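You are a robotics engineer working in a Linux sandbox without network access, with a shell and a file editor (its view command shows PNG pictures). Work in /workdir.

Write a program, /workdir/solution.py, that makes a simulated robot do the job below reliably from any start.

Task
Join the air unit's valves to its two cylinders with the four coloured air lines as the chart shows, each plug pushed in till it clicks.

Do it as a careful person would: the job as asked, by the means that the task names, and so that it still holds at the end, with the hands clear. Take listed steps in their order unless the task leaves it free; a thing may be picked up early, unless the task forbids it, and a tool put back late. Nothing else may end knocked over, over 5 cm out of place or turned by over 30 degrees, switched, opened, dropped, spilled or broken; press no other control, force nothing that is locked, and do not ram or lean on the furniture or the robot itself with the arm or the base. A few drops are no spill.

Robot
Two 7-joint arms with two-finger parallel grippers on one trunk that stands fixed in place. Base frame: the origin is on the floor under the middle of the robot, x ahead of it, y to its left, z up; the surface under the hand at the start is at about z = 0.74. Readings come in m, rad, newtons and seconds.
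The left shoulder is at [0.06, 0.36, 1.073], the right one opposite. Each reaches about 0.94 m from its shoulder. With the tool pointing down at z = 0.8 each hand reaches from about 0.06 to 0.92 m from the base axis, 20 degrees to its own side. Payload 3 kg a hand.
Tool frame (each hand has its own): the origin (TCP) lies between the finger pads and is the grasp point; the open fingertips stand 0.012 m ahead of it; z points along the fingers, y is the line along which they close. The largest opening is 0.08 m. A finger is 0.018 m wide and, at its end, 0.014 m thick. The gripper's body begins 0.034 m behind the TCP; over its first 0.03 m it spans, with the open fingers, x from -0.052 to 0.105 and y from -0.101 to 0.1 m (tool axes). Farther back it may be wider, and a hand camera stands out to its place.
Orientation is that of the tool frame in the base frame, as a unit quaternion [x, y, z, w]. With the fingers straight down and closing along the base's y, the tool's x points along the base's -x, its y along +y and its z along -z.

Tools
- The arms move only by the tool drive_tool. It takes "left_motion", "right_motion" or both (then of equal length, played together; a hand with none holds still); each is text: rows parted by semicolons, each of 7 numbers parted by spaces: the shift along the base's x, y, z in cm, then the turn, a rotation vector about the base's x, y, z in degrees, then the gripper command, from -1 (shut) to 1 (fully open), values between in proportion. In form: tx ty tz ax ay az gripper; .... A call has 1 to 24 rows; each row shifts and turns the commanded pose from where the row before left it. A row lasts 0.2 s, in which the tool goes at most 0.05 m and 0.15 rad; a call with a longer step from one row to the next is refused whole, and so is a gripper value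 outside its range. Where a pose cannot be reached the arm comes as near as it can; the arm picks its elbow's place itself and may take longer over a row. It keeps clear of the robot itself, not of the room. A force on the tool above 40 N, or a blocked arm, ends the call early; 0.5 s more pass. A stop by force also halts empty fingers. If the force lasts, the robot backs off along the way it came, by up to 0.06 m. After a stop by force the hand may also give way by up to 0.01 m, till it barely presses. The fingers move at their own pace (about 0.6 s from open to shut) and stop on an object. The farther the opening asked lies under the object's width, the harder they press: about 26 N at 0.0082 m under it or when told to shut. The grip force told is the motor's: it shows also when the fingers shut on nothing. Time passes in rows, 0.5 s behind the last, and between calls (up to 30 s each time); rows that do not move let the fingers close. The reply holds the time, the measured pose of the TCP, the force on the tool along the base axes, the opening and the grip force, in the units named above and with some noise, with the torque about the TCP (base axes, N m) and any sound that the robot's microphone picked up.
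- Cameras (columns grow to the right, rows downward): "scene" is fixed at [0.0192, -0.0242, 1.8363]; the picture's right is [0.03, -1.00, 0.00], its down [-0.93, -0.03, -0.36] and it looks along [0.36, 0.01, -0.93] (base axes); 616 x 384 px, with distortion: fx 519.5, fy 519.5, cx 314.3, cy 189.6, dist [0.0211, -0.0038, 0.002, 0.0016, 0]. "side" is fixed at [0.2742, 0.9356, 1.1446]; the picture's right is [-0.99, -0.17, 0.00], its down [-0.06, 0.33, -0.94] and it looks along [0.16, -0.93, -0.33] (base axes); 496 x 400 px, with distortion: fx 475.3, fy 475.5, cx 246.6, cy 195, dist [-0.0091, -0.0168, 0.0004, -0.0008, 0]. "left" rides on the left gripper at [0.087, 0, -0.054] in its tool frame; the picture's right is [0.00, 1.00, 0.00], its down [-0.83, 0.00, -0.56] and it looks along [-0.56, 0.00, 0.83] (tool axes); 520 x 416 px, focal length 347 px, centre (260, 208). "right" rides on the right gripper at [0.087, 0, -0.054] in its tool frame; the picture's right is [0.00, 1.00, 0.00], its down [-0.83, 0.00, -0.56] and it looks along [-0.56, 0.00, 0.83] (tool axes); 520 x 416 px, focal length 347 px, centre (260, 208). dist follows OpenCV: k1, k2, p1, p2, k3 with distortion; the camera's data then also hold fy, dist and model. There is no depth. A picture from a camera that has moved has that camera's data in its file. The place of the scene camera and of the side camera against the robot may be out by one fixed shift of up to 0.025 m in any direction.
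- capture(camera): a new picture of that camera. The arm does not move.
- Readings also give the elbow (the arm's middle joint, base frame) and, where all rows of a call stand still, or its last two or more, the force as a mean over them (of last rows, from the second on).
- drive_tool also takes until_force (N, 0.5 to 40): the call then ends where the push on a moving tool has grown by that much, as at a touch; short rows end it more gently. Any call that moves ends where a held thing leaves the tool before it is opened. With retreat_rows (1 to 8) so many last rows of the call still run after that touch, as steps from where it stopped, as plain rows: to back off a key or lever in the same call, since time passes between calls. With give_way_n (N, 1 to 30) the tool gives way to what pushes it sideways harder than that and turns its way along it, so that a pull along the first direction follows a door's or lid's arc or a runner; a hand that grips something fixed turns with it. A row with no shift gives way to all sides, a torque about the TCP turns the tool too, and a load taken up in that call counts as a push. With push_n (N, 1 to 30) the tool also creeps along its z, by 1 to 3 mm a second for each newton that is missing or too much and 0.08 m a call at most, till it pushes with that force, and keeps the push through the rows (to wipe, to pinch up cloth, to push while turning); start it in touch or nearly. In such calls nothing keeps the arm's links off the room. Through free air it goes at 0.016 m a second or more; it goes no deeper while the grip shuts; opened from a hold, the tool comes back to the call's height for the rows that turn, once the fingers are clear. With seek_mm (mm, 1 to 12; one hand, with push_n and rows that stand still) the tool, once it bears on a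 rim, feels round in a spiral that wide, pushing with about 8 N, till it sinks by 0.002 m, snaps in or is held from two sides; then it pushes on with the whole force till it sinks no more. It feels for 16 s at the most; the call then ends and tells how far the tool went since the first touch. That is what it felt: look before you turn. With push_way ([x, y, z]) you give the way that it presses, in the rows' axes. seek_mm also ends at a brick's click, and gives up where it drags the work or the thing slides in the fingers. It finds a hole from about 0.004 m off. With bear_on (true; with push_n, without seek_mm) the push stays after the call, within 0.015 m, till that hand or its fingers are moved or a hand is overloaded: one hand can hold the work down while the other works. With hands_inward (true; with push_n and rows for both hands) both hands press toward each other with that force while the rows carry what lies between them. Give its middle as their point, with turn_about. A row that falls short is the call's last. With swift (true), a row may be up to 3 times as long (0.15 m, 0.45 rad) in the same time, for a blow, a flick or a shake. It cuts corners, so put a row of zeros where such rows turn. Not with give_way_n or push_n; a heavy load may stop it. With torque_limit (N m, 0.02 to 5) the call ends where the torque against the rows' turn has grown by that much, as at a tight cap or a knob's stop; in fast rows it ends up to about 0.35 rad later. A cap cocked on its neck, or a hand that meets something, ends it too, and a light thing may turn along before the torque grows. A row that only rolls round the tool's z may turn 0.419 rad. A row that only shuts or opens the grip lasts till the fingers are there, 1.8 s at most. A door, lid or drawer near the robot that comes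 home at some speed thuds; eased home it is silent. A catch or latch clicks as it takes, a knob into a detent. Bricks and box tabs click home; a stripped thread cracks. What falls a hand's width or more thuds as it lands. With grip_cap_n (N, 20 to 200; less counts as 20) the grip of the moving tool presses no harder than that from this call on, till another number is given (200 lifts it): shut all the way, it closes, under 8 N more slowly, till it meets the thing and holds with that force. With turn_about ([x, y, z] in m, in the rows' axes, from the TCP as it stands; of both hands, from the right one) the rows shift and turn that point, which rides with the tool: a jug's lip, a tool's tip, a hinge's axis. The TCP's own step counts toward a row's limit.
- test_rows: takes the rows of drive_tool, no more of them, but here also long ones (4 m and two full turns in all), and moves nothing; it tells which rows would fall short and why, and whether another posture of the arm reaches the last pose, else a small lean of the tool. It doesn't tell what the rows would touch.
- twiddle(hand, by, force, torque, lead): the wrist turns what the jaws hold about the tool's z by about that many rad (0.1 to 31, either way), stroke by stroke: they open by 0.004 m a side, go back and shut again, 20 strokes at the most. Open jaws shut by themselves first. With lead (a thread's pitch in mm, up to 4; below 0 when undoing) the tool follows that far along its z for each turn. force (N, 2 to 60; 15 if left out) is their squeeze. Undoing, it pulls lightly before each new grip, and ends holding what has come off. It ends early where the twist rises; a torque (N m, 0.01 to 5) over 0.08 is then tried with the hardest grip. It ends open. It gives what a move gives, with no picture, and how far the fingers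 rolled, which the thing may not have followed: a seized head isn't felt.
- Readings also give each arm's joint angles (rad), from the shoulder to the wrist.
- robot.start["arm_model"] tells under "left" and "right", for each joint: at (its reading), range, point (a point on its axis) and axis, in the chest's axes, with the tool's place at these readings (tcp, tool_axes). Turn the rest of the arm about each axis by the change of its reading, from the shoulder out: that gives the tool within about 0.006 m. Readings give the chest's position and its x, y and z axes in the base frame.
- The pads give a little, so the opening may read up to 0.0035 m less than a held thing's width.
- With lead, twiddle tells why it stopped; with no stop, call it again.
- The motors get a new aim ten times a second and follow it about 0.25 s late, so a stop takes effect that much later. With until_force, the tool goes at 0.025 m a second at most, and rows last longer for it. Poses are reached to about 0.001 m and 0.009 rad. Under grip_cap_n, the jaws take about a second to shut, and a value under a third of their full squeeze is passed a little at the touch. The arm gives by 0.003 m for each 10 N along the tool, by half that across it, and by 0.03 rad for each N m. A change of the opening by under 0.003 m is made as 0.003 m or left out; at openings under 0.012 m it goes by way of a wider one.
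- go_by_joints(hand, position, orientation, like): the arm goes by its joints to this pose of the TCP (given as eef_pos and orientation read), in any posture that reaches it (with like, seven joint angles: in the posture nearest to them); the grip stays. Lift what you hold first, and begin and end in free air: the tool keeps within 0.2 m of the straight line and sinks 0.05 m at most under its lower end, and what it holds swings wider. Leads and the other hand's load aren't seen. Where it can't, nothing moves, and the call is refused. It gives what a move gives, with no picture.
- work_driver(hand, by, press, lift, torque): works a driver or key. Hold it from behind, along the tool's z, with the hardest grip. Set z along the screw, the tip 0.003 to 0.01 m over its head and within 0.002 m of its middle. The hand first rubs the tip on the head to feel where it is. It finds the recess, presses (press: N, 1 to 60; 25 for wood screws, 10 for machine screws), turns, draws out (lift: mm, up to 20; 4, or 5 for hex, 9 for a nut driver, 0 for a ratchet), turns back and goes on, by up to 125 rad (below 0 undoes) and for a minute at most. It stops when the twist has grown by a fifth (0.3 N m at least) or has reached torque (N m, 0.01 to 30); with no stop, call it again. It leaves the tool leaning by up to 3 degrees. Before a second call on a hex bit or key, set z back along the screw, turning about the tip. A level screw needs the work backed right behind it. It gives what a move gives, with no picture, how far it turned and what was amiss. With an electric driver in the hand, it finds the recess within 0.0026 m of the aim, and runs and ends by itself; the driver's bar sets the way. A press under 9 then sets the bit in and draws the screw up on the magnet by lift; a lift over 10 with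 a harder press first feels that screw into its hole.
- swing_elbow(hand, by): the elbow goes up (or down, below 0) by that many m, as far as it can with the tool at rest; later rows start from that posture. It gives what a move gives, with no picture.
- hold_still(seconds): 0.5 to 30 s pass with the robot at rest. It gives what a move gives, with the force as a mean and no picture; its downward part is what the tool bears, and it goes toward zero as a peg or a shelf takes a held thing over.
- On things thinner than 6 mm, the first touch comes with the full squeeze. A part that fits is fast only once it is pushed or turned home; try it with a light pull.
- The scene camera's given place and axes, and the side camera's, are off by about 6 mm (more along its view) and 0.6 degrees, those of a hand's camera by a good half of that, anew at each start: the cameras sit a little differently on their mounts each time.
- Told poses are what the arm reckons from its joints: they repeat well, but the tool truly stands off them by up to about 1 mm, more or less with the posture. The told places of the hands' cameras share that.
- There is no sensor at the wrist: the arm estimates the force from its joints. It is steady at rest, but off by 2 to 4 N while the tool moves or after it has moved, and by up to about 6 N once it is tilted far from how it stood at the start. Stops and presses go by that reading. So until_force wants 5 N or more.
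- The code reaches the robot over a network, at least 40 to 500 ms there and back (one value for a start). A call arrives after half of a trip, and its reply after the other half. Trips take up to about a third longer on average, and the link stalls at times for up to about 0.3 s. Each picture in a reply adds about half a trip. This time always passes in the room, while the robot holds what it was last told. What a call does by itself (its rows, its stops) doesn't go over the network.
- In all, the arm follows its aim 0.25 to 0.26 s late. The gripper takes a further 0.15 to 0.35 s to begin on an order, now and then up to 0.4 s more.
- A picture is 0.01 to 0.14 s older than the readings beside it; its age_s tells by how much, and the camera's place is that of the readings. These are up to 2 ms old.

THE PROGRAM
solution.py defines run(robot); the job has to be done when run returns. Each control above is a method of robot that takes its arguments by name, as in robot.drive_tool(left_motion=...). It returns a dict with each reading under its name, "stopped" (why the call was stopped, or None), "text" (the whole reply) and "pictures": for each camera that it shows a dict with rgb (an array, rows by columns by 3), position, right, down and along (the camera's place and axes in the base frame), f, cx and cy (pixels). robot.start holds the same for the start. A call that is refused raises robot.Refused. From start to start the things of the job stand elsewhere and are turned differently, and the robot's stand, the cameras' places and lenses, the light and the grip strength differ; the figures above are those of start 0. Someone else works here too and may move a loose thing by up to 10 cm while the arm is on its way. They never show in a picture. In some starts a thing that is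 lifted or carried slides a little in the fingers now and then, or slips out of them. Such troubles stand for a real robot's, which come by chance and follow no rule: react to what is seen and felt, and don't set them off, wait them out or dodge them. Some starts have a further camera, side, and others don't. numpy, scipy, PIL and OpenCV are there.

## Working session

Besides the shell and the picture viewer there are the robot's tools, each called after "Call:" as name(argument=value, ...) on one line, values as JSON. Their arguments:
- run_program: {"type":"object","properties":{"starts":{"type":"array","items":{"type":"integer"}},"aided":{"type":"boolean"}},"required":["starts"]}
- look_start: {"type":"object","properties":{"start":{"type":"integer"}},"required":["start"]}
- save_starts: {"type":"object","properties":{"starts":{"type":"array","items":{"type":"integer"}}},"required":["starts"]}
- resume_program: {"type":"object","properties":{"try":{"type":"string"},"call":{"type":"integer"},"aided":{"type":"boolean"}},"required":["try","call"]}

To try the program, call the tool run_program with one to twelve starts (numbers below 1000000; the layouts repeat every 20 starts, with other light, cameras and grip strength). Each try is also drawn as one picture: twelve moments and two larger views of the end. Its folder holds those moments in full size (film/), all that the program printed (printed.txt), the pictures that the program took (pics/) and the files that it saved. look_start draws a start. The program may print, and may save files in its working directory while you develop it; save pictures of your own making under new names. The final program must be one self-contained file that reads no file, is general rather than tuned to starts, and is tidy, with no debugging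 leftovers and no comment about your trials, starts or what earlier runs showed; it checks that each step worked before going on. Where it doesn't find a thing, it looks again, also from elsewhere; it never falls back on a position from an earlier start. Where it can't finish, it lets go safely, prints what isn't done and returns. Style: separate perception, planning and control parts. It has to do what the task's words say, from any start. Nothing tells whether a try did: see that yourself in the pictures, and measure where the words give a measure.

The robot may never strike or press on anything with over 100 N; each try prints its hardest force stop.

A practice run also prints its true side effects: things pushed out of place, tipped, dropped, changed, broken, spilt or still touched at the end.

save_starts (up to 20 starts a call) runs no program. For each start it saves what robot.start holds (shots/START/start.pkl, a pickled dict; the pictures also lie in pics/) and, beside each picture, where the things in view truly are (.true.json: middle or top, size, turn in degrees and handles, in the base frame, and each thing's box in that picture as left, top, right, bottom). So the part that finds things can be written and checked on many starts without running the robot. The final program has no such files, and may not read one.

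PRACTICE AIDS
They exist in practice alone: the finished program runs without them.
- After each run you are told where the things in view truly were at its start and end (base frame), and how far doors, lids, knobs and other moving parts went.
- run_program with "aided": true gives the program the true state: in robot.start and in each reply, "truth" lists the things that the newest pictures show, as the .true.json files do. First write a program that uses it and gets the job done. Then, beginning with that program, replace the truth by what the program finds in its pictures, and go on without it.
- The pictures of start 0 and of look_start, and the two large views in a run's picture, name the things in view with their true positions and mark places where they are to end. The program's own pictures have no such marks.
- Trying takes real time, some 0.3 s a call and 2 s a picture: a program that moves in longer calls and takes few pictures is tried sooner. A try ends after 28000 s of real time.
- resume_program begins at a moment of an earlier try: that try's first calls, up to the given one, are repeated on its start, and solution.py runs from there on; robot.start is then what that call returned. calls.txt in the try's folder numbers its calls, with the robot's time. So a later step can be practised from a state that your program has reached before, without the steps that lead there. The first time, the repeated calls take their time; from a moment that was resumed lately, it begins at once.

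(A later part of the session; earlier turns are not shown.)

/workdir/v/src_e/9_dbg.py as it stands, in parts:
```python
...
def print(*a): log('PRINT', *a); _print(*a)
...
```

Call:
run_program(starts=[800,801,802,803,804,805,806,807,808,809,810,811])

```text
start 800: the program ran to its end; ended at 547 s after 254 calls; force stops 0; side effects: none; picture: runs/059_start800/film.png
truly, at the start (base frame, m): blue air line middle [0.473, -0.372, 0.743]; blue tube plug middle [0.556, -0.321, 0.747], turned -71.0 degrees; blue tube plug middle [0.57, -0.362, 0.747], turned -71.0 degrees; red air line middle [0.525, 0.463, 0.743]; red tube plug middle [0.617, 0.428, 0.747], turned -124.0 degrees; red tube plug middle [0.592, 0.392, 0.747], turned -124.0 degrees; yellow air line middle [0.363, 0.3, 0.743]; yellow tube plug middle [0.453, 0.338, 0.747], turned -80.0 degrees; yellow tube plug middle [0.461, 0.295, 0.747], turned -80.0 degrees; green air line middle [0.295, -0.468, 0.743]; green tube plug middle [0.381, -0.423, 0.747], turned -75.0 degrees; green tube plug middle [0.392, -0.465, 0.747], turned -75.0 degrees; air line chart middle [0.668, -0.044, 0.875], turned -100.0 degrees; levelling foot middle [0.858, -0.421, 0.775], turned -87.0 degrees; tied tube coil middle [0.85, 0.41, 0.751], turned -160.0 degrees
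truly, at the end (base frame, m): blue air line middle [0.341, 0.081, 0.761]; blue tube plug middle [0.432, 0.118, 0.782], turned -90.0 degrees; blue tube plug middle [0.432, 0.047, 0.782], turned -90.0 degrees; red air line middle [0.347, 0.097, 0.766]; red tube plug middle [0.432, 0.186, 0.782], turned -90.0 degrees; red tube plug middle [0.432, 0.009, 0.782], turned -90.0 degrees; yellow air line middle [0.347, -0.117, 0.766]; yellow tube plug middle [0.431, -0.029, 0.782], turned -90.0 degrees; yellow tube plug middle [0.431, -0.206, 0.782], turned -90.0 degrees; green air line middle [0.34, -0.101, 0.761]; green tube plug middle [0.431, -0.067, 0.782], turned -90.0 degrees; green tube plug middle [0.431, -0.138, 0.782], turned -90.0 degrees
Setback: the green plug has slid between the fingers
All four lines are joined as the chart shows.

start 801: the program ran to its end; ended at 513 s after 219 calls; force stops 0; side effects: none; picture: runs/059_start801/film.png
truly, at the start (base frame, m): blue air line middle [0.526, -0.3, 0.743]; blue tube plug middle [0.624, -0.323, 0.747], turned -125.0 degrees; blue tube plug middle [0.599, -0.359, 0.747], turned -125.0 degrees; red air line middle [0.564, 0.349, 0.743]; red tube plug middle [0.658, 0.375, 0.747], turned -88.0 degrees; red tube plug middle [0.66, 0.331, 0.747], turned -88.0 degrees; yellow air line middle [0.38, 0.331, 0.743]; yellow tube plug middle [0.477, 0.34, 0.747], turned -98.0 degrees; yellow tube plug middle [0.471, 0.296, 0.747], turned -98.0 degrees; green air line middle [0.322, -0.455, 0.743]; green tube plug middle [0.403, -0.401, 0.747], turned -69.0 degrees; green tube plug middle [0.419, -0.442, 0.747], turned -69.0 degrees; air line chart middle [0.768, 0.031, 0.875],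 turned -102.0 degrees; levelling foot middle [0.908, -0.421, 0.775], turned -87.0 degrees
truly, at the end (base frame, m): blue air line middle [0.392, 0.07, 0.761]; blue tube plug middle [0.482, 0.118, 0.782], turned -90.0 degrees; blue tube plug middle [0.481, 0.047, 0.782], turned -90.0 degrees; red air line middle [0.397, 0.097, 0.766]; red tube plug middle [0.482, 0.186, 0.782], turned -90.0 degrees; red tube plug middle [0.482, 0.009, 0.782], turned -90.0 degrees; yellow air line middle [0.397, -0.117, 0.766]; yellow tube plug middle [0.481, -0.029, 0.782], turned -90.0 degrees; yellow tube plug middle [0.481, -0.206, 0.782], turned -90.0 degrees; green air line middle [0.391, -0.1, 0.761]; green tube plug middle [0.481, -0.067, 0.782], turned -90.0 degrees; green tube plug middle [0.481, -0.138, 0.782], turned -90.0 degrees
All four lines are joined as the chart shows.

start 802: the program ran to its end; ended at 574 s after 261 calls; force stops 0; side effects: none; picture: runs/059_start802/film.png
truly, at the start (base frame, m): blue air line middle [0.273, -0.245, 0.743]; blue tube plug middle [0.364, -0.28, 0.747], turned -124.0 degrees; blue tube plug middle [0.34, -0.316, 0.747], turned -124.0 degrees; red air line middle [0.471, 0.348, 0.743]; red tube plug middle [0.569, 0.346, 0.747], turned -104.0 degrees; red tube plug middle [0.558, 0.303, 0.747], turned -104.0 degrees; yellow air line middle [0.375, 0.26, 0.743]; yellow tube plug middle [0.469, 0.234, 0.747], turned -118.0 degrees; yellow tube plug middle [0.449, 0.195, 0.747], turned -118.0 degrees; green air line middle [0.294, -0.447, 0.743]; green tube plug middle [0.384, -0.484, 0.747], turned -126.0 degrees; green tube plug middle [0.358, -0.52, 0.747], turned -126.0 degrees; air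 line chart middle [0.741, -0.07, 0.875], turned -81.0 degrees
truly, at the end (base frame, m): blue air line middle [0.34, -0.019, 0.76]; blue tube plug middle [0.431, 0.018, 0.782], turned -90.0 degrees; blue tube plug middle [0.431, -0.053, 0.782], turned -90.0 degrees; red air line middle [0.348, -0.003, 0.766]; red tube plug middle [0.431, 0.086, 0.782], turned -90.0 degrees; red tube plug middle [0.431, -0.091, 0.782], turned -90.0 degrees; yellow air line middle [0.347, -0.219, 0.765]; yellow tube plug middle [0.431, -0.129, 0.782], turned -90.0 degrees; yellow tube plug middle [0.431, -0.306, 0.781], turned -90.0 degrees; green air line middle [0.34, -0.201, 0.76]; green tube plug middle [0.431, -0.167, 0.781], turned -89.0 degrees; green tube plug middle [0.431, -0.238, 0.782], turned -90.0 degrees
Setback: from close by, the yellow plug is not where it can be taken
Setback: the right hand ended 0.088 m short (no stop was told)
All four lines are joined as the chart shows.

start 803: the program ran to its end; ended at 504 s after 216 calls; force stops 0; side effects: none; picture: runs/059_start803/film.png
truly, at the start (base frame, m): blue air line middle [0.601, -0.263, 0.743]; blue tube plug middle [0.692, -0.228, 0.747], turned -82.0 degrees; blue tube plug middle [0.699, -0.271, 0.747], turned -82.0 degrees; red air line middle [0.598, 0.38, 0.743]; red tube plug middle [0.677, 0.439, 0.747], turned -66.0 degrees; red tube plug middle [0.694, 0.399, 0.747], turned -66.0 degrees; yellow air line middle [0.377, 0.24, 0.743]; yellow tube plug middle [0.467, 0.277, 0.747], turned -81.0 degrees; yellow tube plug middle [0.474, 0.234, 0.747], turned -81.0 degrees; green air line middle [0.443, -0.371, 0.743]; green tube plug middle [0.533, -0.335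, 0.747], turned -81.0 degrees; green tube plug middle [0.54, -0.378, 0.747], turned -81.0 degrees; air line chart middle [0.846, 0.068, 0.875], turned -106.0 degrees
truly, at the end (base frame, m): blue air line middle [0.441, 0.129, 0.761]; blue tube plug middle [0.532, 0.168, 0.782], turned -90.0 degrees; blue tube plug middle [0.532, 0.097, 0.782], turned -90.0 degrees; red air line middle [0.448, 0.147, 0.766]; red tube plug middle [0.532, 0.236, 0.782], turned -90.0 degrees; red tube plug middle [0.532, 0.059, 0.782], turned -90.0 degrees; yellow air line middle [0.447, -0.067, 0.766]; yellow tube plug middle [0.531, 0.021, 0.782], turned -90.0 degrees; yellow tube plug middle [0.531, -0.156, 0.782], turned -90.0 degrees; green air line middle [0.44, -0.051, 0.76]; green tube plug middle [0.531, -0.017, 0.782], turned -90.0 degrees; green tube plug middle [0.531, -0.088, 0.782], turned -90.0 degrees
All four lines are joined as the chart shows.

start 804: the program ran to its end; ended at 721 s after 275 calls; force stops 0; side effects: none; picture: runs/059_start804/film.png
truly, at the start (base frame, m): blue air line middle [0.578, -0.239, 0.743]; blue tube plug middle [0.679, -0.234, 0.747], turned -112.0 degrees; blue tube plug middle [0.663, -0.275, 0.747], turned -112.0 degrees; red air line middle [0.609, 0.319, 0.743]; red tube plug middle [0.689, 0.361, 0.747], turned -62.0 degrees; red tube plug middle [0.71, 0.322, 0.747], turned -62.0 degrees; yellow air line middle [0.409, 0.393, 0.743]; yellow tube plug middle [0.502, 0.361, 0.747], turned -122.0 degrees; yellow tube plug middle [0.478, 0.324, 0.747], turned -122.0 degrees; green air line middle [0.439, -0.384, 0.743]; green tube plug middle [0.527, -0.34, 0.747], turned -77.0 degrees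; green tube plug middle [0.537, -0.383, 0.747], turned -77.0 degrees; air line chart middle [0.869, 0.025, 0.875], turned -96.0 degrees
truly, at the end (base frame, m): blue air line middle [0.443, 0.116, 0.761]; blue tube plug middle [0.532, 0.168, 0.782], turned -90.0 degrees; blue tube plug middle [0.532, 0.097, 0.782], turned -90.0 degrees; red air line middle [0.448, 0.151, 0.765]; red tube plug middle [0.532, 0.236, 0.782], turned -91.0 degrees; red tube plug middle [0.532, 0.059, 0.782], turned -90.0 degrees; yellow air line middle [0.447, -0.067, 0.766]; yellow tube plug middle [0.532, 0.021, 0.782], turned -90.0 degrees; yellow tube plug middle [0.531, -0.156, 0.782], turned -90.0 degrees; green air line middle [0.44, -0.051, 0.76]; green tube plug middle [0.531, -0.017, 0.782], turned -90.0 degrees; green tube plug middle [0.531, -0.088, 0.782], turned -90.0 degrees
Setback: the red plug has slid between the fingers
Setback: the red plug has slid between the fingers
All four lines are joined as the chart shows.

start 805: the program ran to its end; ended at 622 s after 242 calls; force stops 0; side effects: none; picture: runs/059_start805/film.png
truly, at the start (base frame, m): blue air line middle [0.509, -0.15, 0.746]; blue tube plug middle [0.605, -0.125, 0.747], turned -93.0 degrees; blue tube plug middle [0.603, -0.169, 0.747], turned -93.0 degrees; red air line middle [0.414, 0.501, 0.743]; red tube plug middle [0.496, 0.555, 0.747], turned -69.0 degrees; red tube plug middle [0.511, 0.514, 0.747], turned -69.0 degrees; yellow air line middle [0.312, 0.431, 0.743]; yellow tube plug middle [0.409, 0.442, 0.747], turned -96.0 degrees; yellow tube plug middle [0.404, 0.398, 0.747], turned -96.0 degrees; green air line middle [0.501, -0.325, 0.743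]; green tube plug middle [0.579, -0.266, 0.747], turned -66.0 degrees; green tube plug middle [0.597, -0.306, 0.747], turned -66.0 degrees; air line chart middle [0.742, 0.122, 0.875], turned -93.0 degrees
truly, at the end (base frame, m): blue air line middle [0.341, 0.175, 0.762]; blue tube plug middle [0.431, 0.218, 0.782], turned -90.0 degrees; blue tube plug middle [0.431, 0.147, 0.782], turned -90.0 degrees; red air line middle [0.349, 0.198, 0.761]; red tube plug middle [0.431, 0.286, 0.782], turned -90.0 degrees; red tube plug middle [0.431, 0.109, 0.782], turned -90.0 degrees; yellow air line middle [0.347, -0.018, 0.766]; yellow tube plug middle [0.431, 0.071, 0.782], turned -90.0 degrees; yellow tube plug middle [0.431, -0.106, 0.782], turned -90.0 degrees; green air line middle [0.341, 0.0, 0.761]; green tube plug middle [0.431, 0.033, 0.782], turned -90.0 degrees; green tube plug middle [0.431, -0.038, 0.782], turned -90.0 degrees
All four lines are joined as the chart shows.

start 806: the program ran to its end; ended at 475 s after 224 calls; force stops 0; side effects: none; picture: runs/059_start806/film.png
truly, at the start (base frame, m): blue air line middle [0.454, -0.204, 0.743]; blue tube plug middle [0.548, -0.229, 0.747], turned -118.0 degrees; blue tube plug middle [0.528, -0.268, 0.747], turned -118.0 degrees; red air line middle [0.515, 0.421, 0.743]; red tube plug middle [0.578, 0.495, 0.747], turned -53.0 degrees; red tube plug middle [0.605, 0.46, 0.747], turned -53.0 degrees; yellow air line middle [0.665, 0.351, 0.743]; yellow tube plug middle [0.763, 0.35, 0.747], turned -103.0 degrees; yellow tube plug middle [0.753, 0.307, 0.747], turned -103.0 degrees; green air line middle [0.622, -0.291, 0.743]; green tube plug middle [0.716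, -0.267, 0.747], turned -89.0 degrees; green tube plug middle [0.717, -0.31, 0.747], turned -89.0 degrees
truly, at the end (base frame, m): blue air line middle [0.491, 0.131, 0.761]; blue tube plug middle [0.582, 0.168, 0.782], turned -90.0 degrees; blue tube plug middle [0.582, 0.097, 0.782], turned -90.0 degrees; red air line middle [0.497, 0.147, 0.766]; red tube plug middle [0.582, 0.236, 0.782], turned -90.0 degrees; red tube plug middle [0.581, 0.059, 0.782], turned -90.0 degrees; yellow air line middle [0.497, -0.067, 0.765]; yellow tube plug middle [0.581, 0.021, 0.782], turned -90.0 degrees; yellow tube plug middle [0.581, -0.156, 0.782], turned -90.0 degrees; green air line middle [0.491, -0.057, 0.76]; green tube plug middle [0.581, -0.017, 0.782], turned -90.0 degrees; green tube plug middle [0.581, -0.088, 0.782], turned -90.0 degrees
All four lines are joined as the chart shows.

start 807: the program ran to its end; ended at 576 s after 238 calls; force stops 0; side effects: none; picture: runs/059_start807/film.png
truly, at the start (base frame, m): blue air line middle [0.485, -0.19, 0.743]; blue tube plug middle [0.58, -0.21, 0.747], turned -115.0 degrees; blue tube plug middle [0.562, -0.25, 0.747], turned -115.0 degrees; red air line middle [0.628, 0.495, 0.743]; red tube plug middle [0.726, 0.498, 0.747], turned -102.0 degrees; red tube plug middle [0.717, 0.454, 0.747], turned -102.0 degrees; yellow air line middle [0.611, 0.367, 0.743]; yellow tube plug middle [0.693, 0.403, 0.747], turned -64.0 degrees; yellow tube plug middle [0.712, 0.364, 0.747], turned -64.0 degrees; green air line middle [0.632, -0.362, 0.743]; green tube plug middle [0.696, -0.288, 0.747], turned -54.0 degrees; green tube plug middle [0.722, -0.324, 0.747], turned -54.0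 degrees; air line chart middle [0.828, 0.115, 0.875], turned -90.0 degrees
truly, at the end (base frame, m): blue air line middle [0.491, 0.181, 0.761]; blue tube plug middle [0.582, 0.218, 0.782], turned -90.0 degrees; blue tube plug middle [0.582, 0.147, 0.782], turned -90.0 degrees; red air line middle [0.497, 0.197, 0.766]; red tube plug middle [0.582, 0.286, 0.782], turned -90.0 degrees; red tube plug middle [0.582, 0.109, 0.782], turned -90.0 degrees; yellow air line middle [0.499, -0.01, 0.766]; yellow tube plug middle [0.582, 0.071, 0.782], turned -90.0 degrees; yellow tube plug middle [0.581, -0.106, 0.782], turned -90.0 degrees; green air line middle [0.49, -0.001, 0.76]; green tube plug middle [0.582, 0.033, 0.782], turned -90.0 degrees; green tube plug middle [0.581, -0.038, 0.782], turned -90.0 degrees
All four lines are joined as the chart shows.

start 808: the program ran to its end; ended at 524 s after 220 calls; force stops 0; side effects: none; picture: runs/059_start808/film.png
truly, at the start (base frame, m): blue air line middle [0.314, -0.205, 0.743]; blue tube plug middle [0.41, -0.222, 0.747], turned -113.0 degrees; blue tube plug middle [0.392, -0.262, 0.747], turned -113.0 degrees; red air line middle [0.498, 0.465, 0.743]; red tube plug middle [0.595, 0.479, 0.747], turned -95.0 degrees; red tube plug middle [0.591, 0.435, 0.747], turned -95.0 degrees; yellow air line middle [0.554, 0.358, 0.743]; yellow tube plug middle [0.652, 0.361, 0.747], turned -101.0 degrees; yellow tube plug middle [0.644, 0.318, 0.747], turned -101.0 degrees; green air line middle [0.406, -0.357, 0.743]; green tube plug middle [0.503, -0.369, 0.747], turned -110.0 degrees; green tube plug middle [0.487, -0.411, 0.747], turned -110.0 degrees; air line chart middle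 [0.771, -0.076, 0.875], turned -89.0 degrees; levelling foot middle [0.908, -0.371, 0.775], turned -87.0 degrees
truly, at the end (base frame, m): blue air line middle [0.391, 0.132, 0.761]; blue tube plug middle [0.482, 0.168, 0.782], turned -90.0 degrees; blue tube plug middle [0.482, 0.097, 0.782], turned -90.0 degrees; red air line middle [0.398, 0.147, 0.766]; red tube plug middle [0.482, 0.236, 0.782], turned -90.0 degrees; red tube plug middle [0.481, 0.059, 0.782], turned -90.0 degrees; yellow air line middle [0.398, -0.067, 0.765]; yellow tube plug middle [0.482, 0.021, 0.782], turned -90.0 degrees; yellow tube plug middle [0.481, -0.156, 0.782], turned -90.0 degrees; green air line middle [0.39, -0.051, 0.76]; green tube plug middle [0.481, -0.017, 0.782], turned -90.0 degrees; green tube plug middle [0.481, -0.088, 0.782], turned -90.0 degrees
All four lines are joined as the chart shows.

start 809: the program ran to its end; ended at 529 s after 221 calls; force stops 0; side effects: none; picture: runs/059_start809/film.png
truly, at the start (base frame, m): blue air line middle [0.507, -0.405, 0.743]; blue tube plug middle [0.593, -0.376, 0.747], turned -71.0 degrees; blue tube plug middle [0.607, -0.417, 0.747], turned -71.0 degrees; red air line middle [0.569, 0.288, 0.743]; red tube plug middle [0.655, 0.326, 0.747], turned -80.0 degrees; red tube plug middle [0.663, 0.283, 0.747], turned -80.0 degrees; yellow air line middle [0.406, 0.297, 0.743]; yellow tube plug middle [0.504, 0.289, 0.747], turned -108.0 degrees; yellow tube plug middle [0.49, 0.248, 0.747], turned -108.0 degrees; green air line middle [0.379, -0.485, 0.743]; green tube plug middle [0.465, -0.44, 0.747], turned -76.0 degrees; green tube plug middle [0.476, -0.482, 0.747], turned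 -76.0 degrees; air line chart middle [0.714, -0.095, 0.875], turned -96.0 degrees
truly, at the end (base frame, m): blue air line middle [0.392, 0.046, 0.76]; blue tube plug middle [0.481, 0.068, 0.781], turned -90.0 degrees; blue tube plug middle [0.481, -0.003, 0.782], turned -90.0 degrees; red air line middle [0.399, 0.048, 0.765]; red tube plug middle [0.482, 0.136, 0.782], turned -90.0 degrees; red tube plug middle [0.481, -0.041, 0.782], turned -90.0 degrees; yellow air line middle [0.397, -0.167, 0.765]; yellow tube plug middle [0.481, -0.079, 0.782], turned -90.0 degrees; yellow tube plug middle [0.481, -0.256, 0.782], turned -90.0 degrees; green air line middle [0.39, -0.151, 0.76]; green tube plug middle [0.481, -0.117, 0.782], turned -90.0 degrees; green tube plug middle [0.481, -0.188, 0.782], turned -90.0 degrees
All four lines are joined as the chart shows.

start 810: the program ran to its end; ended at 524 s after 217 calls; force stops 0; side effects: none; picture: runs/059_start810/film.png
truly, at the start (base frame, m): blue air line middle [0.472, -0.33, 0.743]; blue tube plug middle [0.568, -0.312, 0.747], turned -93.0 degrees; blue tube plug middle [0.566, -0.356, 0.747], turned -93.0 degrees; red air line middle [0.661, 0.411, 0.743]; red tube plug middle [0.752, 0.375, 0.747], turned -125.0 degrees; red tube plug middle [0.727, 0.339, 0.747], turned -125.0 degrees; yellow air line middle [0.555, 0.361, 0.743]; yellow tube plug middle [0.653, 0.353, 0.747], turned -108.0 degrees; yellow tube plug middle [0.64, 0.311, 0.747], turned -108.0 degrees; green air line middle [0.403, -0.407, 0.743]; green tube plug middle [0.496, -0.378, 0.747], turned -86.0 degrees; green tube plug middle [0.499, -0.422, 0.747], turned -86.0 degrees; air line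 chart middle [0.803, -0.107, 0.875], turned -91.0 degrees
truly, at the end (base frame, m): blue air line middle [0.49, 0.08, 0.76]; blue tube plug middle [0.581, 0.118, 0.782], turned -90.0 degrees; blue tube plug middle [0.581, 0.047, 0.782], turned -90.0 degrees; red air line middle [0.498, 0.097, 0.765]; red tube plug middle [0.582, 0.186, 0.782], turned -90.0 degrees; red tube plug middle [0.581, 0.009, 0.782], turned -90.0 degrees; yellow air line middle [0.497, -0.117, 0.765]; yellow tube plug middle [0.581, -0.029, 0.782], turned -89.0 degrees; yellow tube plug middle [0.581, -0.206, 0.782], turned -90.0 degrees; green air line middle [0.49, -0.101, 0.761]; green tube plug middle [0.581, -0.067, 0.782], turned -90.0 degrees; green tube plug middle [0.581, -0.138, 0.782], turned -90.0 degrees
All four lines are joined as the chart shows.

start 811: the program ran to its end; ended at 505 s after 225 calls; force stops 0; side effects: none; picture: runs/059_start811/film.png
truly, at the start (base frame, m): blue air line middle [0.588, -0.282, 0.743]; blue tube plug middle [0.665, -0.222, 0.747], turned -65.0 degrees; blue tube plug middle [0.683, -0.262, 0.747], turned -65.0 degrees; red air line middle [0.542, 0.417, 0.743]; red tube plug middle [0.624, 0.471, 0.747], turned -70.0 degrees; red tube plug middle [0.639, 0.429, 0.747], turned -69.0 degrees; yellow air line middle [0.463, 0.372, 0.744]; yellow tube plug middle [0.561, 0.375, 0.747], turned -101.0 degrees; yellow tube plug middle [0.551, 0.329, 0.747], turned -103.0 degrees; green air line middle [0.55, -0.382, 0.743]; green tube plug middle [0.648, -0.38, 0.747], turned -102.0 degrees; green tube plug middle [0.639, -0.423, 0.747], turned -102.0 degrees; air line chart middle [0.804, 0.013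, 0.875], turned -87.0 degrees
truly, at the end (base frame, m): blue air line middle [0.441, 0.131, 0.761]; blue tube plug middle [0.532, 0.168, 0.782], turned -90.0 degrees; blue tube plug middle [0.532, 0.097, 0.782], turned -90.0 degrees; red air line middle [0.448, 0.147, 0.765]; red tube plug middle [0.532, 0.236, 0.782], turned -90.0 degrees; red tube plug middle [0.531, 0.059, 0.782], turned -90.0 degrees; yellow air line middle [0.447, -0.068, 0.765]; yellow tube plug middle [0.532, 0.021, 0.782], turned -90.0 degrees; yellow tube plug middle [0.531, -0.156, 0.782], turned -90.0 degrees; green air line middle [0.44, -0.051, 0.76]; green tube plug middle [0.531, -0.017, 0.782], turned -90.0 degrees; green tube plug middle [0.531, -0.088, 0.782], turned -89.0 degrees
All four lines are joined as the chart shows.
```

```bash
cd /workdir && for d in runs/059_*; do echo "== $d"; grep -i -E "thud|pop|left the|slip|fell|force" $d/calls.txt | cut -c1-200 | head -5; done; head -5 runs/059_start804/calls.txt | cut -c1-300; ls runs/059_start804
```

```text
== runs/059_start800
== runs/059_start801
== runs/059_start802
== runs/059_start803
== runs/059_start804
== runs/059_start805
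== runs/059_start806
== runs/059_start807
== runs/059_start808
== runs/059_start809
== runs/059_start810
== runs/059_start811
1 0.3 s capture
2 1.1 s capture
3 3.9 s drive_tool
4 4.4 s capture
5 5.5 s capture
calls.txt
film
film.png
pics
printed.txt
solution.py
```

View /workdir/runs/059_start804/film.png

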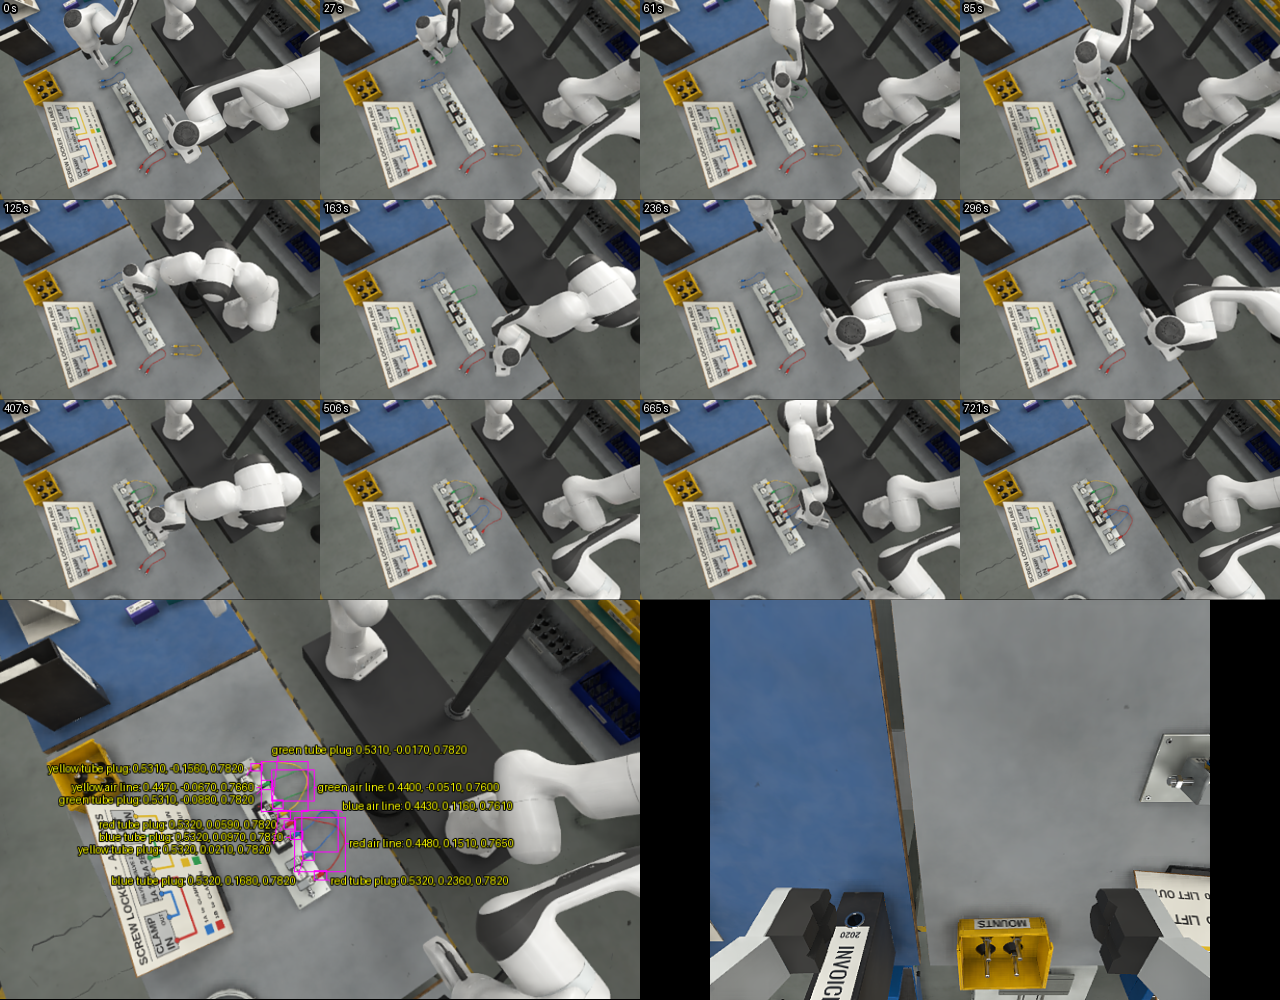

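Call:
run_program(starts=[812,813,814,815,816,817,818,819,826,832,838,845])

```text
start 812: the program ran to its end; ended at 522 s after 223 calls; force stops 0; side effects: none; picture: runs/060_start812/film.png
truly, at the start (base frame, m): blue air line middle [0.301, -0.396, 0.743]; blue tube plug middle [0.392, -0.36, 0.747], turned -81.0 degrees; blue tube plug middle [0.398, -0.403, 0.747], turned -81.0 degrees; red air line middle [0.397, 0.307, 0.743]; red tube plug middle [0.472, 0.369, 0.747], turned -64.0 degrees; red tube plug middle [0.492, 0.33, 0.747], turned -64.0 degrees; yellow air line middle [0.507, 0.187, 0.747]; yellow tube plug middle [0.589, 0.231, 0.747], turned -67.0 degrees; yellow tube plug middle [0.607, 0.19, 0.747], turned -67.0 degrees; green air line middle [0.501, -0.528, 0.743]; green tube plug middle [0.564, -0.454, 0.747], turned -54.0 degrees; green tube plug middle [0.59, -0.489, 0.747], turned -54.0 degrees; air line chart middle [0.729, -0.096, 0.875], turned -84.0 degrees
truly, at the end (base frame, m): blue air line middle [0.34, 0.031, 0.761]; blue tube plug middle [0.431, 0.068, 0.782], turned -90.0 degrees; blue tube plug middle [0.431, -0.003, 0.782], turned -90.0 degrees; red air line middle [0.347, 0.047, 0.766]; red tube plug middle [0.431, 0.136, 0.782], turned -90.0 degrees; red tube plug middle [0.431, -0.041, 0.782], turned -90.0 degrees; yellow air line middle [0.348, -0.163, 0.767]; yellow tube plug middle [0.431, -0.079, 0.782], turned -90.0 degrees; yellow tube plug middle [0.431, -0.256, 0.782], turned -90.0 degrees; green air line middle [0.34, -0.15, 0.76]; green tube plug middle [0.431, -0.117, 0.782], turned -90.0 degrees; green tube plug middle [0.431, -0.188, 0.781], turned -90.0 degrees
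All four lines are joined as the chart shows.

start 813: the program ran to its end; ended at 553 s after 243 calls; force stops 0; side effects: none; picture: runs/060_start813/film.png
truly, at the start (base frame, m): blue air line middle [0.329, -0.346, 0.743]; blue tube plug middle [0.426, -0.344, 0.747], turned -102.0 degrees; blue tube plug middle [0.417, -0.387, 0.747], turned -102.0 degrees; red air line middle [0.384, 0.263, 0.743]; red tube plug middle [0.466, 0.317, 0.747], turned -70.0 degrees; red tube plug middle [0.481, 0.275, 0.747], turned -70.0 degrees; yellow air line middle [0.526, 0.173, 0.743]; yellow tube plug middle [0.621, 0.196, 0.747], turned -89.0 degrees; yellow tube plug middle [0.621, 0.152, 0.747], turned -89.0 degrees; green air line middle [0.526, -0.518, 0.743]; green tube plug middle [0.621, -0.501, 0.747], turned -93.0 degrees; green tube plug middle [0.619, -0.545, 0.747], turned -93.0 degrees; air line chart middle [0.756, -0.144, 0.875], turned -103.0 degrees
truly, at the end (base frame, m): blue air line middle [0.391, -0.016, 0.761]; blue tube plug middle [0.481, 0.018, 0.782], turned -90.0 degrees; blue tube plug middle [0.481, -0.053, 0.782], turned -90.0 degrees; red air line middle [0.397, -0.004, 0.766]; red tube plug middle [0.482, 0.086, 0.782], turned -90.0 degrees; red tube plug middle [0.481, -0.091, 0.782], turned -90.0 degrees; yellow air line middle [0.397, -0.217, 0.766]; yellow tube plug middle [0.481, -0.129, 0.782], turned -90.0 degrees; yellow tube plug middle [0.481, -0.306, 0.782], turned -90.0 degrees; green air line middle [0.39, -0.201, 0.761]; green tube plug middle [0.481, -0.167, 0.782], turned -90.0 degrees; green tube plug middle [0.481, -0.238, 0.782], turned -90.0 degrees
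Setback: the left hand ended 0.078 m short (stopped in row 5 (left hand): the held thing left the tool; the commanded pose is now the measured one)
All four lines are joined as the chart shows.

start 814: the program ran to its end; ended at 505 s after 220 calls; force stops 0; side effects: none; picture: runs/060_start814/film.png
truly, at the start (base frame, m): blue air line middle [0.529, -0.269, 0.743]; blue tube plug middle [0.607, -0.211, 0.747], turned -66.0 degrees; blue tube plug middle [0.625, -0.251, 0.747], turned -66.0 degrees; red air line middle [0.512, 0.4, 0.743]; red tube plug middle [0.594, 0.453, 0.747], turned -70.0 degrees; red tube plug middle [0.609, 0.412, 0.747], turned -70.0 degrees; yellow air line middle [0.289, 0.413, 0.743]; yellow tube plug middle [0.387, 0.412, 0.747], turned -103.0 degrees; yellow tube plug middle [0.377, 0.37, 0.747], turned -103.0 degrees; green air line middle [0.429, -0.221, 0.743]; green tube plug middle [0.519, -0.184, 0.747], turned -80.0 degrees; green tube plug middle [0.526, -0.227, 0.747], turned -80.0 degrees; air line chart middle [0.742, 0.121, 0.875], turned -75.0 degrees; levelling foot middle [0.858, -0.32, 0.775], turned -87.0 degrees
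truly, at the end (base frame, m): blue air line middle [0.34, 0.181, 0.761]; blue tube plug middle [0.431, 0.218, 0.782], turned -90.0 degrees; blue tube plug middle [0.431, 0.147, 0.782], turned -90.0 degrees; red air line middle [0.347, 0.199, 0.765]; red tube plug middle [0.431, 0.286, 0.782], turned -90.0 degrees; red tube plug middle [0.431, 0.109, 0.782], turned -90.0 degrees; yellow air line middle [0.349, -0.017, 0.761]; yellow tube plug middle [0.431, 0.071, 0.782], turned -90.0 degrees; yellow tube plug middle [0.431, -0.106, 0.782], turned -90.0 degrees; green air line middle [0.34, -0.004, 0.761]; green tube plug middle [0.431, 0.033, 0.782], turned -90.0 degrees; green tube plug middle [0.431, -0.038, 0.782], turned -90.0 degrees
All four lines are joined as the chart shows.

start 815: the program ran to its end; ended at 532 s after 229 calls; force stops 0; side effects: none; picture: runs/060_start815/film.png
truly, at the start (base frame, m): blue air line middle [0.313, -0.37, 0.743]; blue tube plug middle [0.41, -0.381, 0.747], turned -109.0 degrees; blue tube plug middle [0.395, -0.422, 0.747], turned -109.0 degrees; red air line middle [0.451, 0.318, 0.743]; red tube plug middle [0.549, 0.313, 0.747], turned -106.0 degrees; red tube plug middle [0.537, 0.27, 0.747], turned -106.0 degrees; yellow air line middle [0.329, 0.209, 0.743]; yellow tube plug middle [0.425, 0.228, 0.747], turned -92.0 degrees; yellow tube plug middle [0.424, 0.184, 0.747], turned -92.0 degrees; green air line middle [0.279, -0.509, 0.743]; green tube plug middle [0.376, -0.494, 0.747], turned -95.0 degrees; green tube plug middle [0.372, -0.538, 0.747], turned -95.0 degrees; air line chart middle [0.765, -0.11, 0.875], turned -77.0 degrees; tied tube coil middle [0.85,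 0.31, 0.751], turned -160.0 degrees
truly, at the end (base frame, m): blue air line middle [0.34, -0.019, 0.761]; blue tube plug middle [0.431, 0.018, 0.782], turned -90.0 degrees; blue tube plug middle [0.431, -0.053, 0.782], turned -91.0 degrees; red air line middle [0.347, -0.004, 0.766]; red tube plug middle [0.432, 0.086, 0.782], turned -90.0 degrees; red tube plug middle [0.431, -0.091, 0.782], turned -90.0 degrees; yellow air line middle [0.347, -0.217, 0.766]; yellow tube plug middle [0.431, -0.129, 0.782], turned -90.0 degrees; yellow tube plug middle [0.431, -0.306, 0.782], turned -89.0 degrees; green air line middle [0.34, -0.202, 0.76]; green tube plug middle [0.431, -0.167, 0.782], turned -90.0 degrees; green tube plug middle [0.431, -0.238, 0.782], turned -90.0 degrees
All four lines are joined as the chart shows.

start 816: the program ran to its end; ended at 515 s after 220 calls; force stops 0; side effects: none; picture: runs/060_start816/film.png
truly, at the start (base frame, m): blue air line middle [0.56, -0.272, 0.743]; blue tube plug middle [0.634, -0.209, 0.747], turned -63.0 degrees; blue tube plug middle [0.654, -0.248, 0.747], turned -62.0 degrees; red air line middle [0.514, 0.524, 0.743]; red tube plug middle [0.612, 0.523, 0.747], turned -103.0 degrees; red tube plug middle [0.602, 0.481, 0.747], turned -103.0 degrees; yellow air line middle [0.357, 0.418, 0.743]; yellow tube plug middle [0.454, 0.406, 0.747], turned -110.0 degrees; yellow tube plug middle [0.439, 0.365, 0.747], turned -110.0 degrees; green air line middle [0.353, -0.345, 0.743]; green tube plug middle [0.448, -0.321, 0.747], turned -89.0 degrees; green tube plug middle [0.449, -0.365, 0.747], turned -89.0 degrees; air line chart middle [0.773, 0.135, 0.875], turned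 -82.0 degrees; levelling foot middle [0.908, -0.32, 0.775], turned -87.0 degrees
truly, at the end (base frame, m): blue air line middle [0.39, 0.181, 0.76]; blue tube plug middle [0.481, 0.218, 0.782], turned -90.0 degrees; blue tube plug middle [0.481, 0.147, 0.782], turned -90.0 degrees; red air line middle [0.397, 0.197, 0.765]; red tube plug middle [0.481, 0.286, 0.781], turned -90.0 degrees; red tube plug middle [0.481, 0.109, 0.782], turned -90.0 degrees; yellow air line middle [0.397, -0.016, 0.765]; yellow tube plug middle [0.481, 0.071, 0.782], turned -90.0 degrees; yellow tube plug middle [0.481, -0.106, 0.782], turned -90.0 degrees; green air line middle [0.39, -0.001, 0.76]; green tube plug middle [0.481, 0.033, 0.782], turned -90.0 degrees; green tube plug middle [0.481, -0.038, 0.782], turned -90.0 degrees
All four lines are joined as the chart shows.

start 817: the program ran to its end; ended at 470 s after 218 calls; force stops 0; side effects: none; picture: runs/060_start817/film.png
truly, at the start (base frame, m): blue air line middle [0.602, -0.332, 0.743]; blue tube plug middle [0.702, -0.334, 0.747], turned -129.0 degrees; blue tube plug middle [0.675, -0.368, 0.747], turned -129.0 degrees; red air line middle [0.389, 0.321, 0.743]; red tube plug middle [0.462, 0.387, 0.747], turned -61.0 degrees; red tube plug middle [0.483, 0.348, 0.747], turned -61.0 degrees; yellow air line middle [0.521, 0.298, 0.743]; yellow tube plug middle [0.619, 0.306, 0.747], turned -98.0 degrees; yellow tube plug middle [0.613, 0.263, 0.747], turned -98.0 degrees; green air line middle [0.419, -0.506, 0.743]; green tube plug middle [0.504, -0.458, 0.747], turned -74.0 degrees; green tube plug middle [0.516, -0.5, 0.747], turned -74.0 degrees; air line chart middle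 [0.753, -0.015, 0.875], turned -92.0 degrees
truly, at the end (base frame, m): blue air line middle [0.45, 0.002, 0.762]; blue tube plug middle [0.531, 0.068, 0.782], turned -90.0 degrees; blue tube plug middle [0.531, -0.003, 0.782], turned -90.0 degrees; red air line middle [0.448, 0.047, 0.765]; red tube plug middle [0.531, 0.136, 0.782], turned -90.0 degrees; red tube plug middle [0.531, -0.041, 0.782], turned -90.0 degrees; yellow air line middle [0.448, -0.168, 0.765]; yellow tube plug middle [0.531, -0.079, 0.782], turned -90.0 degrees; yellow tube plug middle [0.531, -0.256, 0.782], turned -90.0 degrees; green air line middle [0.44, -0.151, 0.761]; green tube plug middle [0.531, -0.117, 0.782], turned -90.0 degrees; green tube plug middle [0.531, -0.188, 0.782], turned -90.0 degrees
All four lines are joined as the chart shows.

start 818: the program ran to its end; ended at 681 s after 295 calls; force stops 0; side effects: none; picture: runs/060_start818/film.png
truly, at the start (base frame, m): blue air line middle [0.493, -0.343, 0.743]; blue tube plug middle [0.592, -0.333, 0.747], turned -103.0 degrees; blue tube plug middle [0.582, -0.376, 0.747], turned -103.0 degrees; red air line middle [0.536, 0.229, 0.745]; red tube plug middle [0.613, 0.227, 0.747], turned -77.0 degrees; red tube plug middle [0.623, 0.184, 0.747], turned -77.0 degrees; yellow air line middle [0.459, 0.326, 0.743]; yellow tube plug middle [0.554, 0.302, 0.747], turned -117.0 degrees; yellow tube plug middle [0.534, 0.263, 0.747], turned -117.0 degrees; green air line middle [0.431, -0.409, 0.743]; green tube plug middle [0.528, -0.419, 0.747], turned -109.0 degrees; green tube plug middle [0.514, -0.461, 0.747], turned -109.0 degrees; air line chart middle [0.745, -0.098, 0.875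], turned -82.0 degrees; tied tube coil middle [0.85, 0.36, 0.751], turned -160.0 degrees
truly, at the end (base frame, m): blue air line middle [0.341, 0.021, 0.761]; blue tube plug middle [0.431, 0.068, 0.782], turned -90.0 degrees; blue tube plug middle [0.431, -0.003, 0.781], turned -90.0 degrees; red air line middle [0.352, 0.061, 0.766]; red tube plug middle [0.432, 0.136, 0.782], turned -90.0 degrees; red tube plug middle [0.431, -0.041, 0.782], turned -90.0 degrees; yellow air line middle [0.347, -0.167, 0.766]; yellow tube plug middle [0.431, -0.079, 0.782], turned -90.0 degrees; yellow tube plug middle [0.431, -0.256, 0.782], turned -90.0 degrees; green air line middle [0.34, -0.152, 0.761]; green tube plug middle [0.431, -0.117, 0.782], turned -90.0 degrees; green tube plug middle [0.431, -0.188, 0.782], turned -90.0 degrees
Setback: the red plug has slid between the fingers
All four lines are joined as the chart shows.

start 819: the program ran to its end; ended at 559 s after 249 calls; force stops 0; side effects: none; picture: runs/060_start819/film.png
truly, at the start (base frame, m): blue air line middle [0.45, -0.386, 0.743]; blue tube plug middle [0.548, -0.398, 0.747], turned -113.0 degrees; blue tube plug middle [0.53, -0.438, 0.747], turned -113.0 degrees; red air line middle [0.509, 0.393, 0.743]; red tube plug middle [0.598, 0.351, 0.747], turned -128.0 degrees; red tube plug middle [0.571, 0.316, 0.747], turned -128.0 degrees; yellow air line middle [0.573, 0.173, 0.743]; yellow tube plug middle [0.67, 0.187, 0.747], turned -95.0 degrees; yellow tube plug middle [0.667, 0.143, 0.747], turned -95.0 degrees; green air line middle [0.357, -0.551, 0.743]; green tube plug middle [0.442, -0.502, 0.747], turned -73.0 degrees; green tube plug middle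 [0.455, -0.545, 0.747], turned -73.0 degrees; air line chart middle [0.694, -0.229, 0.875], turned -92.0 degrees
truly, at the end (base frame, m): blue air line middle [0.391, -0.023, 0.761]; blue tube plug middle [0.481, 0.018, 0.782], turned -90.0 degrees; blue tube plug middle [0.481, -0.053, 0.782], turned -90.0 degrees; red air line middle [0.397, -0.003, 0.766]; red tube plug middle [0.481, 0.086, 0.782], turned -90.0 degrees; red tube plug middle [0.481, -0.091, 0.782], turned -90.0 degrees; yellow air line middle [0.398, -0.218, 0.765]; yellow tube plug middle [0.481, -0.129, 0.782], turned -90.0 degrees; yellow tube plug middle [0.481, -0.306, 0.782], turned -89.0 degrees; green air line middle [0.391, -0.201, 0.76]; green tube plug middle [0.481, -0.167, 0.782], turned -90.0 degrees; green tube plug middle [0.481, -0.238, 0.782], turned -90.0 degrees
Setback: the yellow plug has slid between the fingers
All four lines are joined as the chart shows.

start 826: the program ran to its end; ended at 624 s after 245 calls; force stops 0; side effects: none; picture: runs/060_start826/film.png
truly, at the start (base frame, m): blue air line middle [0.454, -0.204, 0.743]; blue tube plug middle [0.548, -0.229, 0.747], turned -118.0 degrees; blue tube plug middle [0.528, -0.267, 0.747], turned -118.0 degrees; red air line middle [0.515, 0.421, 0.743]; red tube plug middle [0.578, 0.495, 0.747], turned -53.0 degrees; red tube plug middle [0.604, 0.46, 0.747], turned -53.0 degrees; yellow air line middle [0.665, 0.351, 0.743]; yellow tube plug middle [0.763, 0.35, 0.747], turned -103.0 degrees; yellow tube plug middle [0.752, 0.307, 0.747], turned -103.0 degrees; green air line middle [0.622, -0.291, 0.743]; green tube plug middle [0.716, -0.266, 0.747], turned -89.0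 degrees; green tube plug middle [0.717, -0.31, 0.747], turned -89.0 degrees
truly, at the end (base frame, m): blue air line middle [0.491, 0.13, 0.761]; blue tube plug middle [0.581, 0.168, 0.782], turned -90.0 degrees; blue tube plug middle [0.581, 0.097, 0.782], turned -90.0 degrees; red air line middle [0.497, 0.147, 0.766]; red tube plug middle [0.581, 0.236, 0.782], turned -90.0 degrees; red tube plug middle [0.581, 0.059, 0.782], turned -90.0 degrees; yellow air line middle [0.497, -0.066, 0.766]; yellow tube plug middle [0.581, 0.021, 0.782], turned -90.0 degrees; yellow tube plug middle [0.581, -0.156, 0.782], turned -90.0 degrees; green air line middle [0.491, -0.056, 0.76]; green tube plug middle [0.581, -0.017, 0.782], turned -90.0 degrees; green tube plug middle [0.581, -0.088, 0.782], turned -90.0 degrees
Setback: the blue plug has slid between the fingers
All four lines are joined as the chart shows.

start 832: the program ran to its end; ended at 516 s after 223 calls; force stops 0; side effects: none; picture: runs/060_start832/film.png
truly, at the start (base frame, m): blue air line middle [0.301, -0.396, 0.743]; blue tube plug middle [0.392, -0.36, 0.747], turned -81.0 degrees; blue tube plug middle [0.398, -0.403, 0.747], turned -81.0 degrees; red air line middle [0.397, 0.307, 0.743]; red tube plug middle [0.472, 0.369, 0.747], turned -64.0 degrees; red tube plug middle [0.492, 0.33, 0.747], turned -64.0 degrees; yellow air line middle [0.507, 0.187, 0.747]; yellow tube plug middle [0.589, 0.231, 0.747], turned -67.0 degrees; yellow tube plug middle [0.607, 0.19, 0.747], turned -67.0 degrees; green air line middle [0.501, -0.528, 0.743]; green tube plug middle [0.564, -0.454, 0.747], turned -54.0 degrees; green tube plug middle [0.59, -0.489, 0.747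], turned -54.0 degrees; air line chart middle [0.729, -0.096, 0.875], turned -84.0 degrees
truly, at the end (base frame, m): blue air line middle [0.34, 0.031, 0.761]; blue tube plug middle [0.431, 0.068, 0.782], turned -90.0 degrees; blue tube plug middle [0.431, -0.003, 0.782], turned -90.0 degrees; red air line middle [0.347, 0.048, 0.766]; red tube plug middle [0.431, 0.136, 0.782], turned -90.0 degrees; red tube plug middle [0.431, -0.041, 0.782], turned -90.0 degrees; yellow air line middle [0.348, -0.163, 0.767]; yellow tube plug middle [0.431, -0.079, 0.782], turned -90.0 degrees; yellow tube plug middle [0.431, -0.256, 0.782], turned -90.0 degrees; green air line middle [0.34, -0.151, 0.761]; green tube plug middle [0.431, -0.117, 0.782], turned -90.0 degrees; green tube plug middle [0.431, -0.188, 0.782], turned -90.0 degrees
All four lines are joined as the chart shows.

start 838: the program ran to its end; ended at 565 s after 241 calls; force stops 0; side effects: none; picture: runs/060_start838/film.png
truly, at the start (base frame, m): blue air line middle [0.493, -0.343, 0.743]; blue tube plug middle [0.592, -0.333, 0.747], turned -103.0 degrees; blue tube plug middle [0.582, -0.376, 0.747], turned -103.0 degrees; red air line middle [0.536, 0.229, 0.745]; red tube plug middle [0.613, 0.227, 0.747], turned -77.0 degrees; red tube plug middle [0.623, 0.184, 0.747], turned -77.0 degrees; yellow air line middle [0.459, 0.326, 0.743]; yellow tube plug middle [0.554, 0.302, 0.747], turned -117.0 degrees; yellow tube plug middle [0.534, 0.263, 0.747], turned -117.0 degrees; green air line middle [0.431, -0.409, 0.743]; green tube plug middle [0.528, -0.419, 0.747], turned -109.0 degrees; green tube plug middle [0.514, -0.461, 0.747], turned -109.0 degrees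; air line chart middle [0.745, -0.098, 0.875], turned -82.0 degrees
truly, at the end (base frame, m): blue air line middle [0.341, 0.024, 0.761]; blue tube plug middle [0.432, 0.068, 0.782], turned -90.0 degrees; blue tube plug middle [0.431, -0.003, 0.782], turned -90.0 degrees; red air line middle [0.353, 0.062, 0.765]; red tube plug middle [0.432, 0.136, 0.782], turned -90.0 degrees; red tube plug middle [0.431, -0.041, 0.782], turned -90.0 degrees; yellow air line middle [0.347, -0.167, 0.765]; yellow tube plug middle [0.431, -0.079, 0.782], turned -90.0 degrees; yellow tube plug middle [0.431, -0.256, 0.782], turned -90.0 degrees; green air line middle [0.34, -0.151, 0.76]; green tube plug middle [0.431, -0.117, 0.782], turned -90.0 degrees; green tube plug middle [0.431, -0.188, 0.782], turned -90.0 degrees
All four lines are joined as the chart shows.

start 845: the program ran to its end; ended at 563 s after 221 calls; force stops 0; side effects: none; picture: runs/060_start845/film.png
truly, at the start (base frame, m): blue air line middle [0.509, -0.15, 0.746]; blue tube plug middle [0.605, -0.125, 0.747], turned -93.0 degrees; blue tube plug middle [0.603, -0.169, 0.747], turned -93.0 degrees; red air line middle [0.414, 0.501, 0.743]; red tube plug middle [0.496, 0.555, 0.747], turned -69.0 degrees; red tube plug middle [0.511, 0.514, 0.747], turned -69.0 degrees; yellow air line middle [0.312, 0.431, 0.743]; yellow tube plug middle [0.409, 0.442, 0.747], turned -96.0 degrees; yellow tube plug middle [0.404, 0.398, 0.747], turned -96.0 degrees; green air line middle [0.501, -0.325, 0.743]; green tube plug middle [0.579, -0.266, 0.747], turned -66.0 degrees; green tube plug middle [0.597, -0.306, 0.747], turned -66.0 degrees; air line chart middle [0.742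, 0.122, 0.875], turned -93.0 degrees
truly, at the end (base frame, m): blue air line middle [0.341, 0.176, 0.763]; blue tube plug middle [0.431, 0.218, 0.782], turned -90.0 degrees; blue tube plug middle [0.431, 0.147, 0.782], turned -90.0 degrees; red air line middle [0.349, 0.198, 0.762]; red tube plug middle [0.431, 0.286, 0.782], turned -90.0 degrees; red tube plug middle [0.431, 0.109, 0.782], turned -90.0 degrees; yellow air line middle [0.347, -0.019, 0.766]; yellow tube plug middle [0.431, 0.071, 0.782], turned -89.0 degrees; yellow tube plug middle [0.431, -0.106, 0.782], turned -90.0 degrees; green air line middle [0.34, -0.001, 0.761]; green tube plug middle [0.431, 0.033, 0.782], turned -90.0 degrees; green tube plug middle [0.431, -0.038, 0.782], turned -90.0 degrees
All four lines are joined as the chart shows.
```

```bash
cd /workdir && md5sum solution.py runs/060_start813/solution.py runs/059_start800/solution.py && grep -n -i -E "start [0-9]|trial|earlier run|debug|open\(|imwrite|truth|pickle" solution.py; python3 - <<'E'
import glob
from PIL import Image
f=sorted(glob.glob('/workdir/runs/060_start813/pics/*.png'))
print(len(f), [x.split('/')[-1] for x in f[:16]], [x.split('/')[-1] for x in f[-3:]])
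h=[x for x in f if 'left' in x or 'right' in x]
pick=[h[8], h[-2], h[-1]]
ims=[Image.open(p).convert('RGB') for p in pick]
m=Image.new('RGB',(sum(i.width for i in ims),ims[0].height))
x=0
for i in ims: m.paste(i,(x,0)); x+=i.width
m.save('/workdir/v/last.png'); print(pick)
E
```

```text
9a6407577678e38e304b504c402d6ed0  solution.py
9a6407577678e38e304b504c402d6ed0  runs/060_start813/solution.py
9a6407577678e38e304b504c402d6ed0  runs/059_start800/solution.py
58 ['000_left.png', '000_right.png', '000_scene.png', '000_side.png', '001_left.png', '002_right.png', '004_left.png', '005_right.png', '008_left.png', '009_right.png', '013_left.png', '015_left.png', '016_right.png', '019_right.png', '034_right.png', '049_right.png'] ['282_right.png', '284_left.png', '285_right.png']
['/workdir/runs/060_start813/pics/013_left.png', '/workdir/runs/060_start813/pics/284_left.png', '/workdir/runs/060_start813/pics/285_right.png']
```

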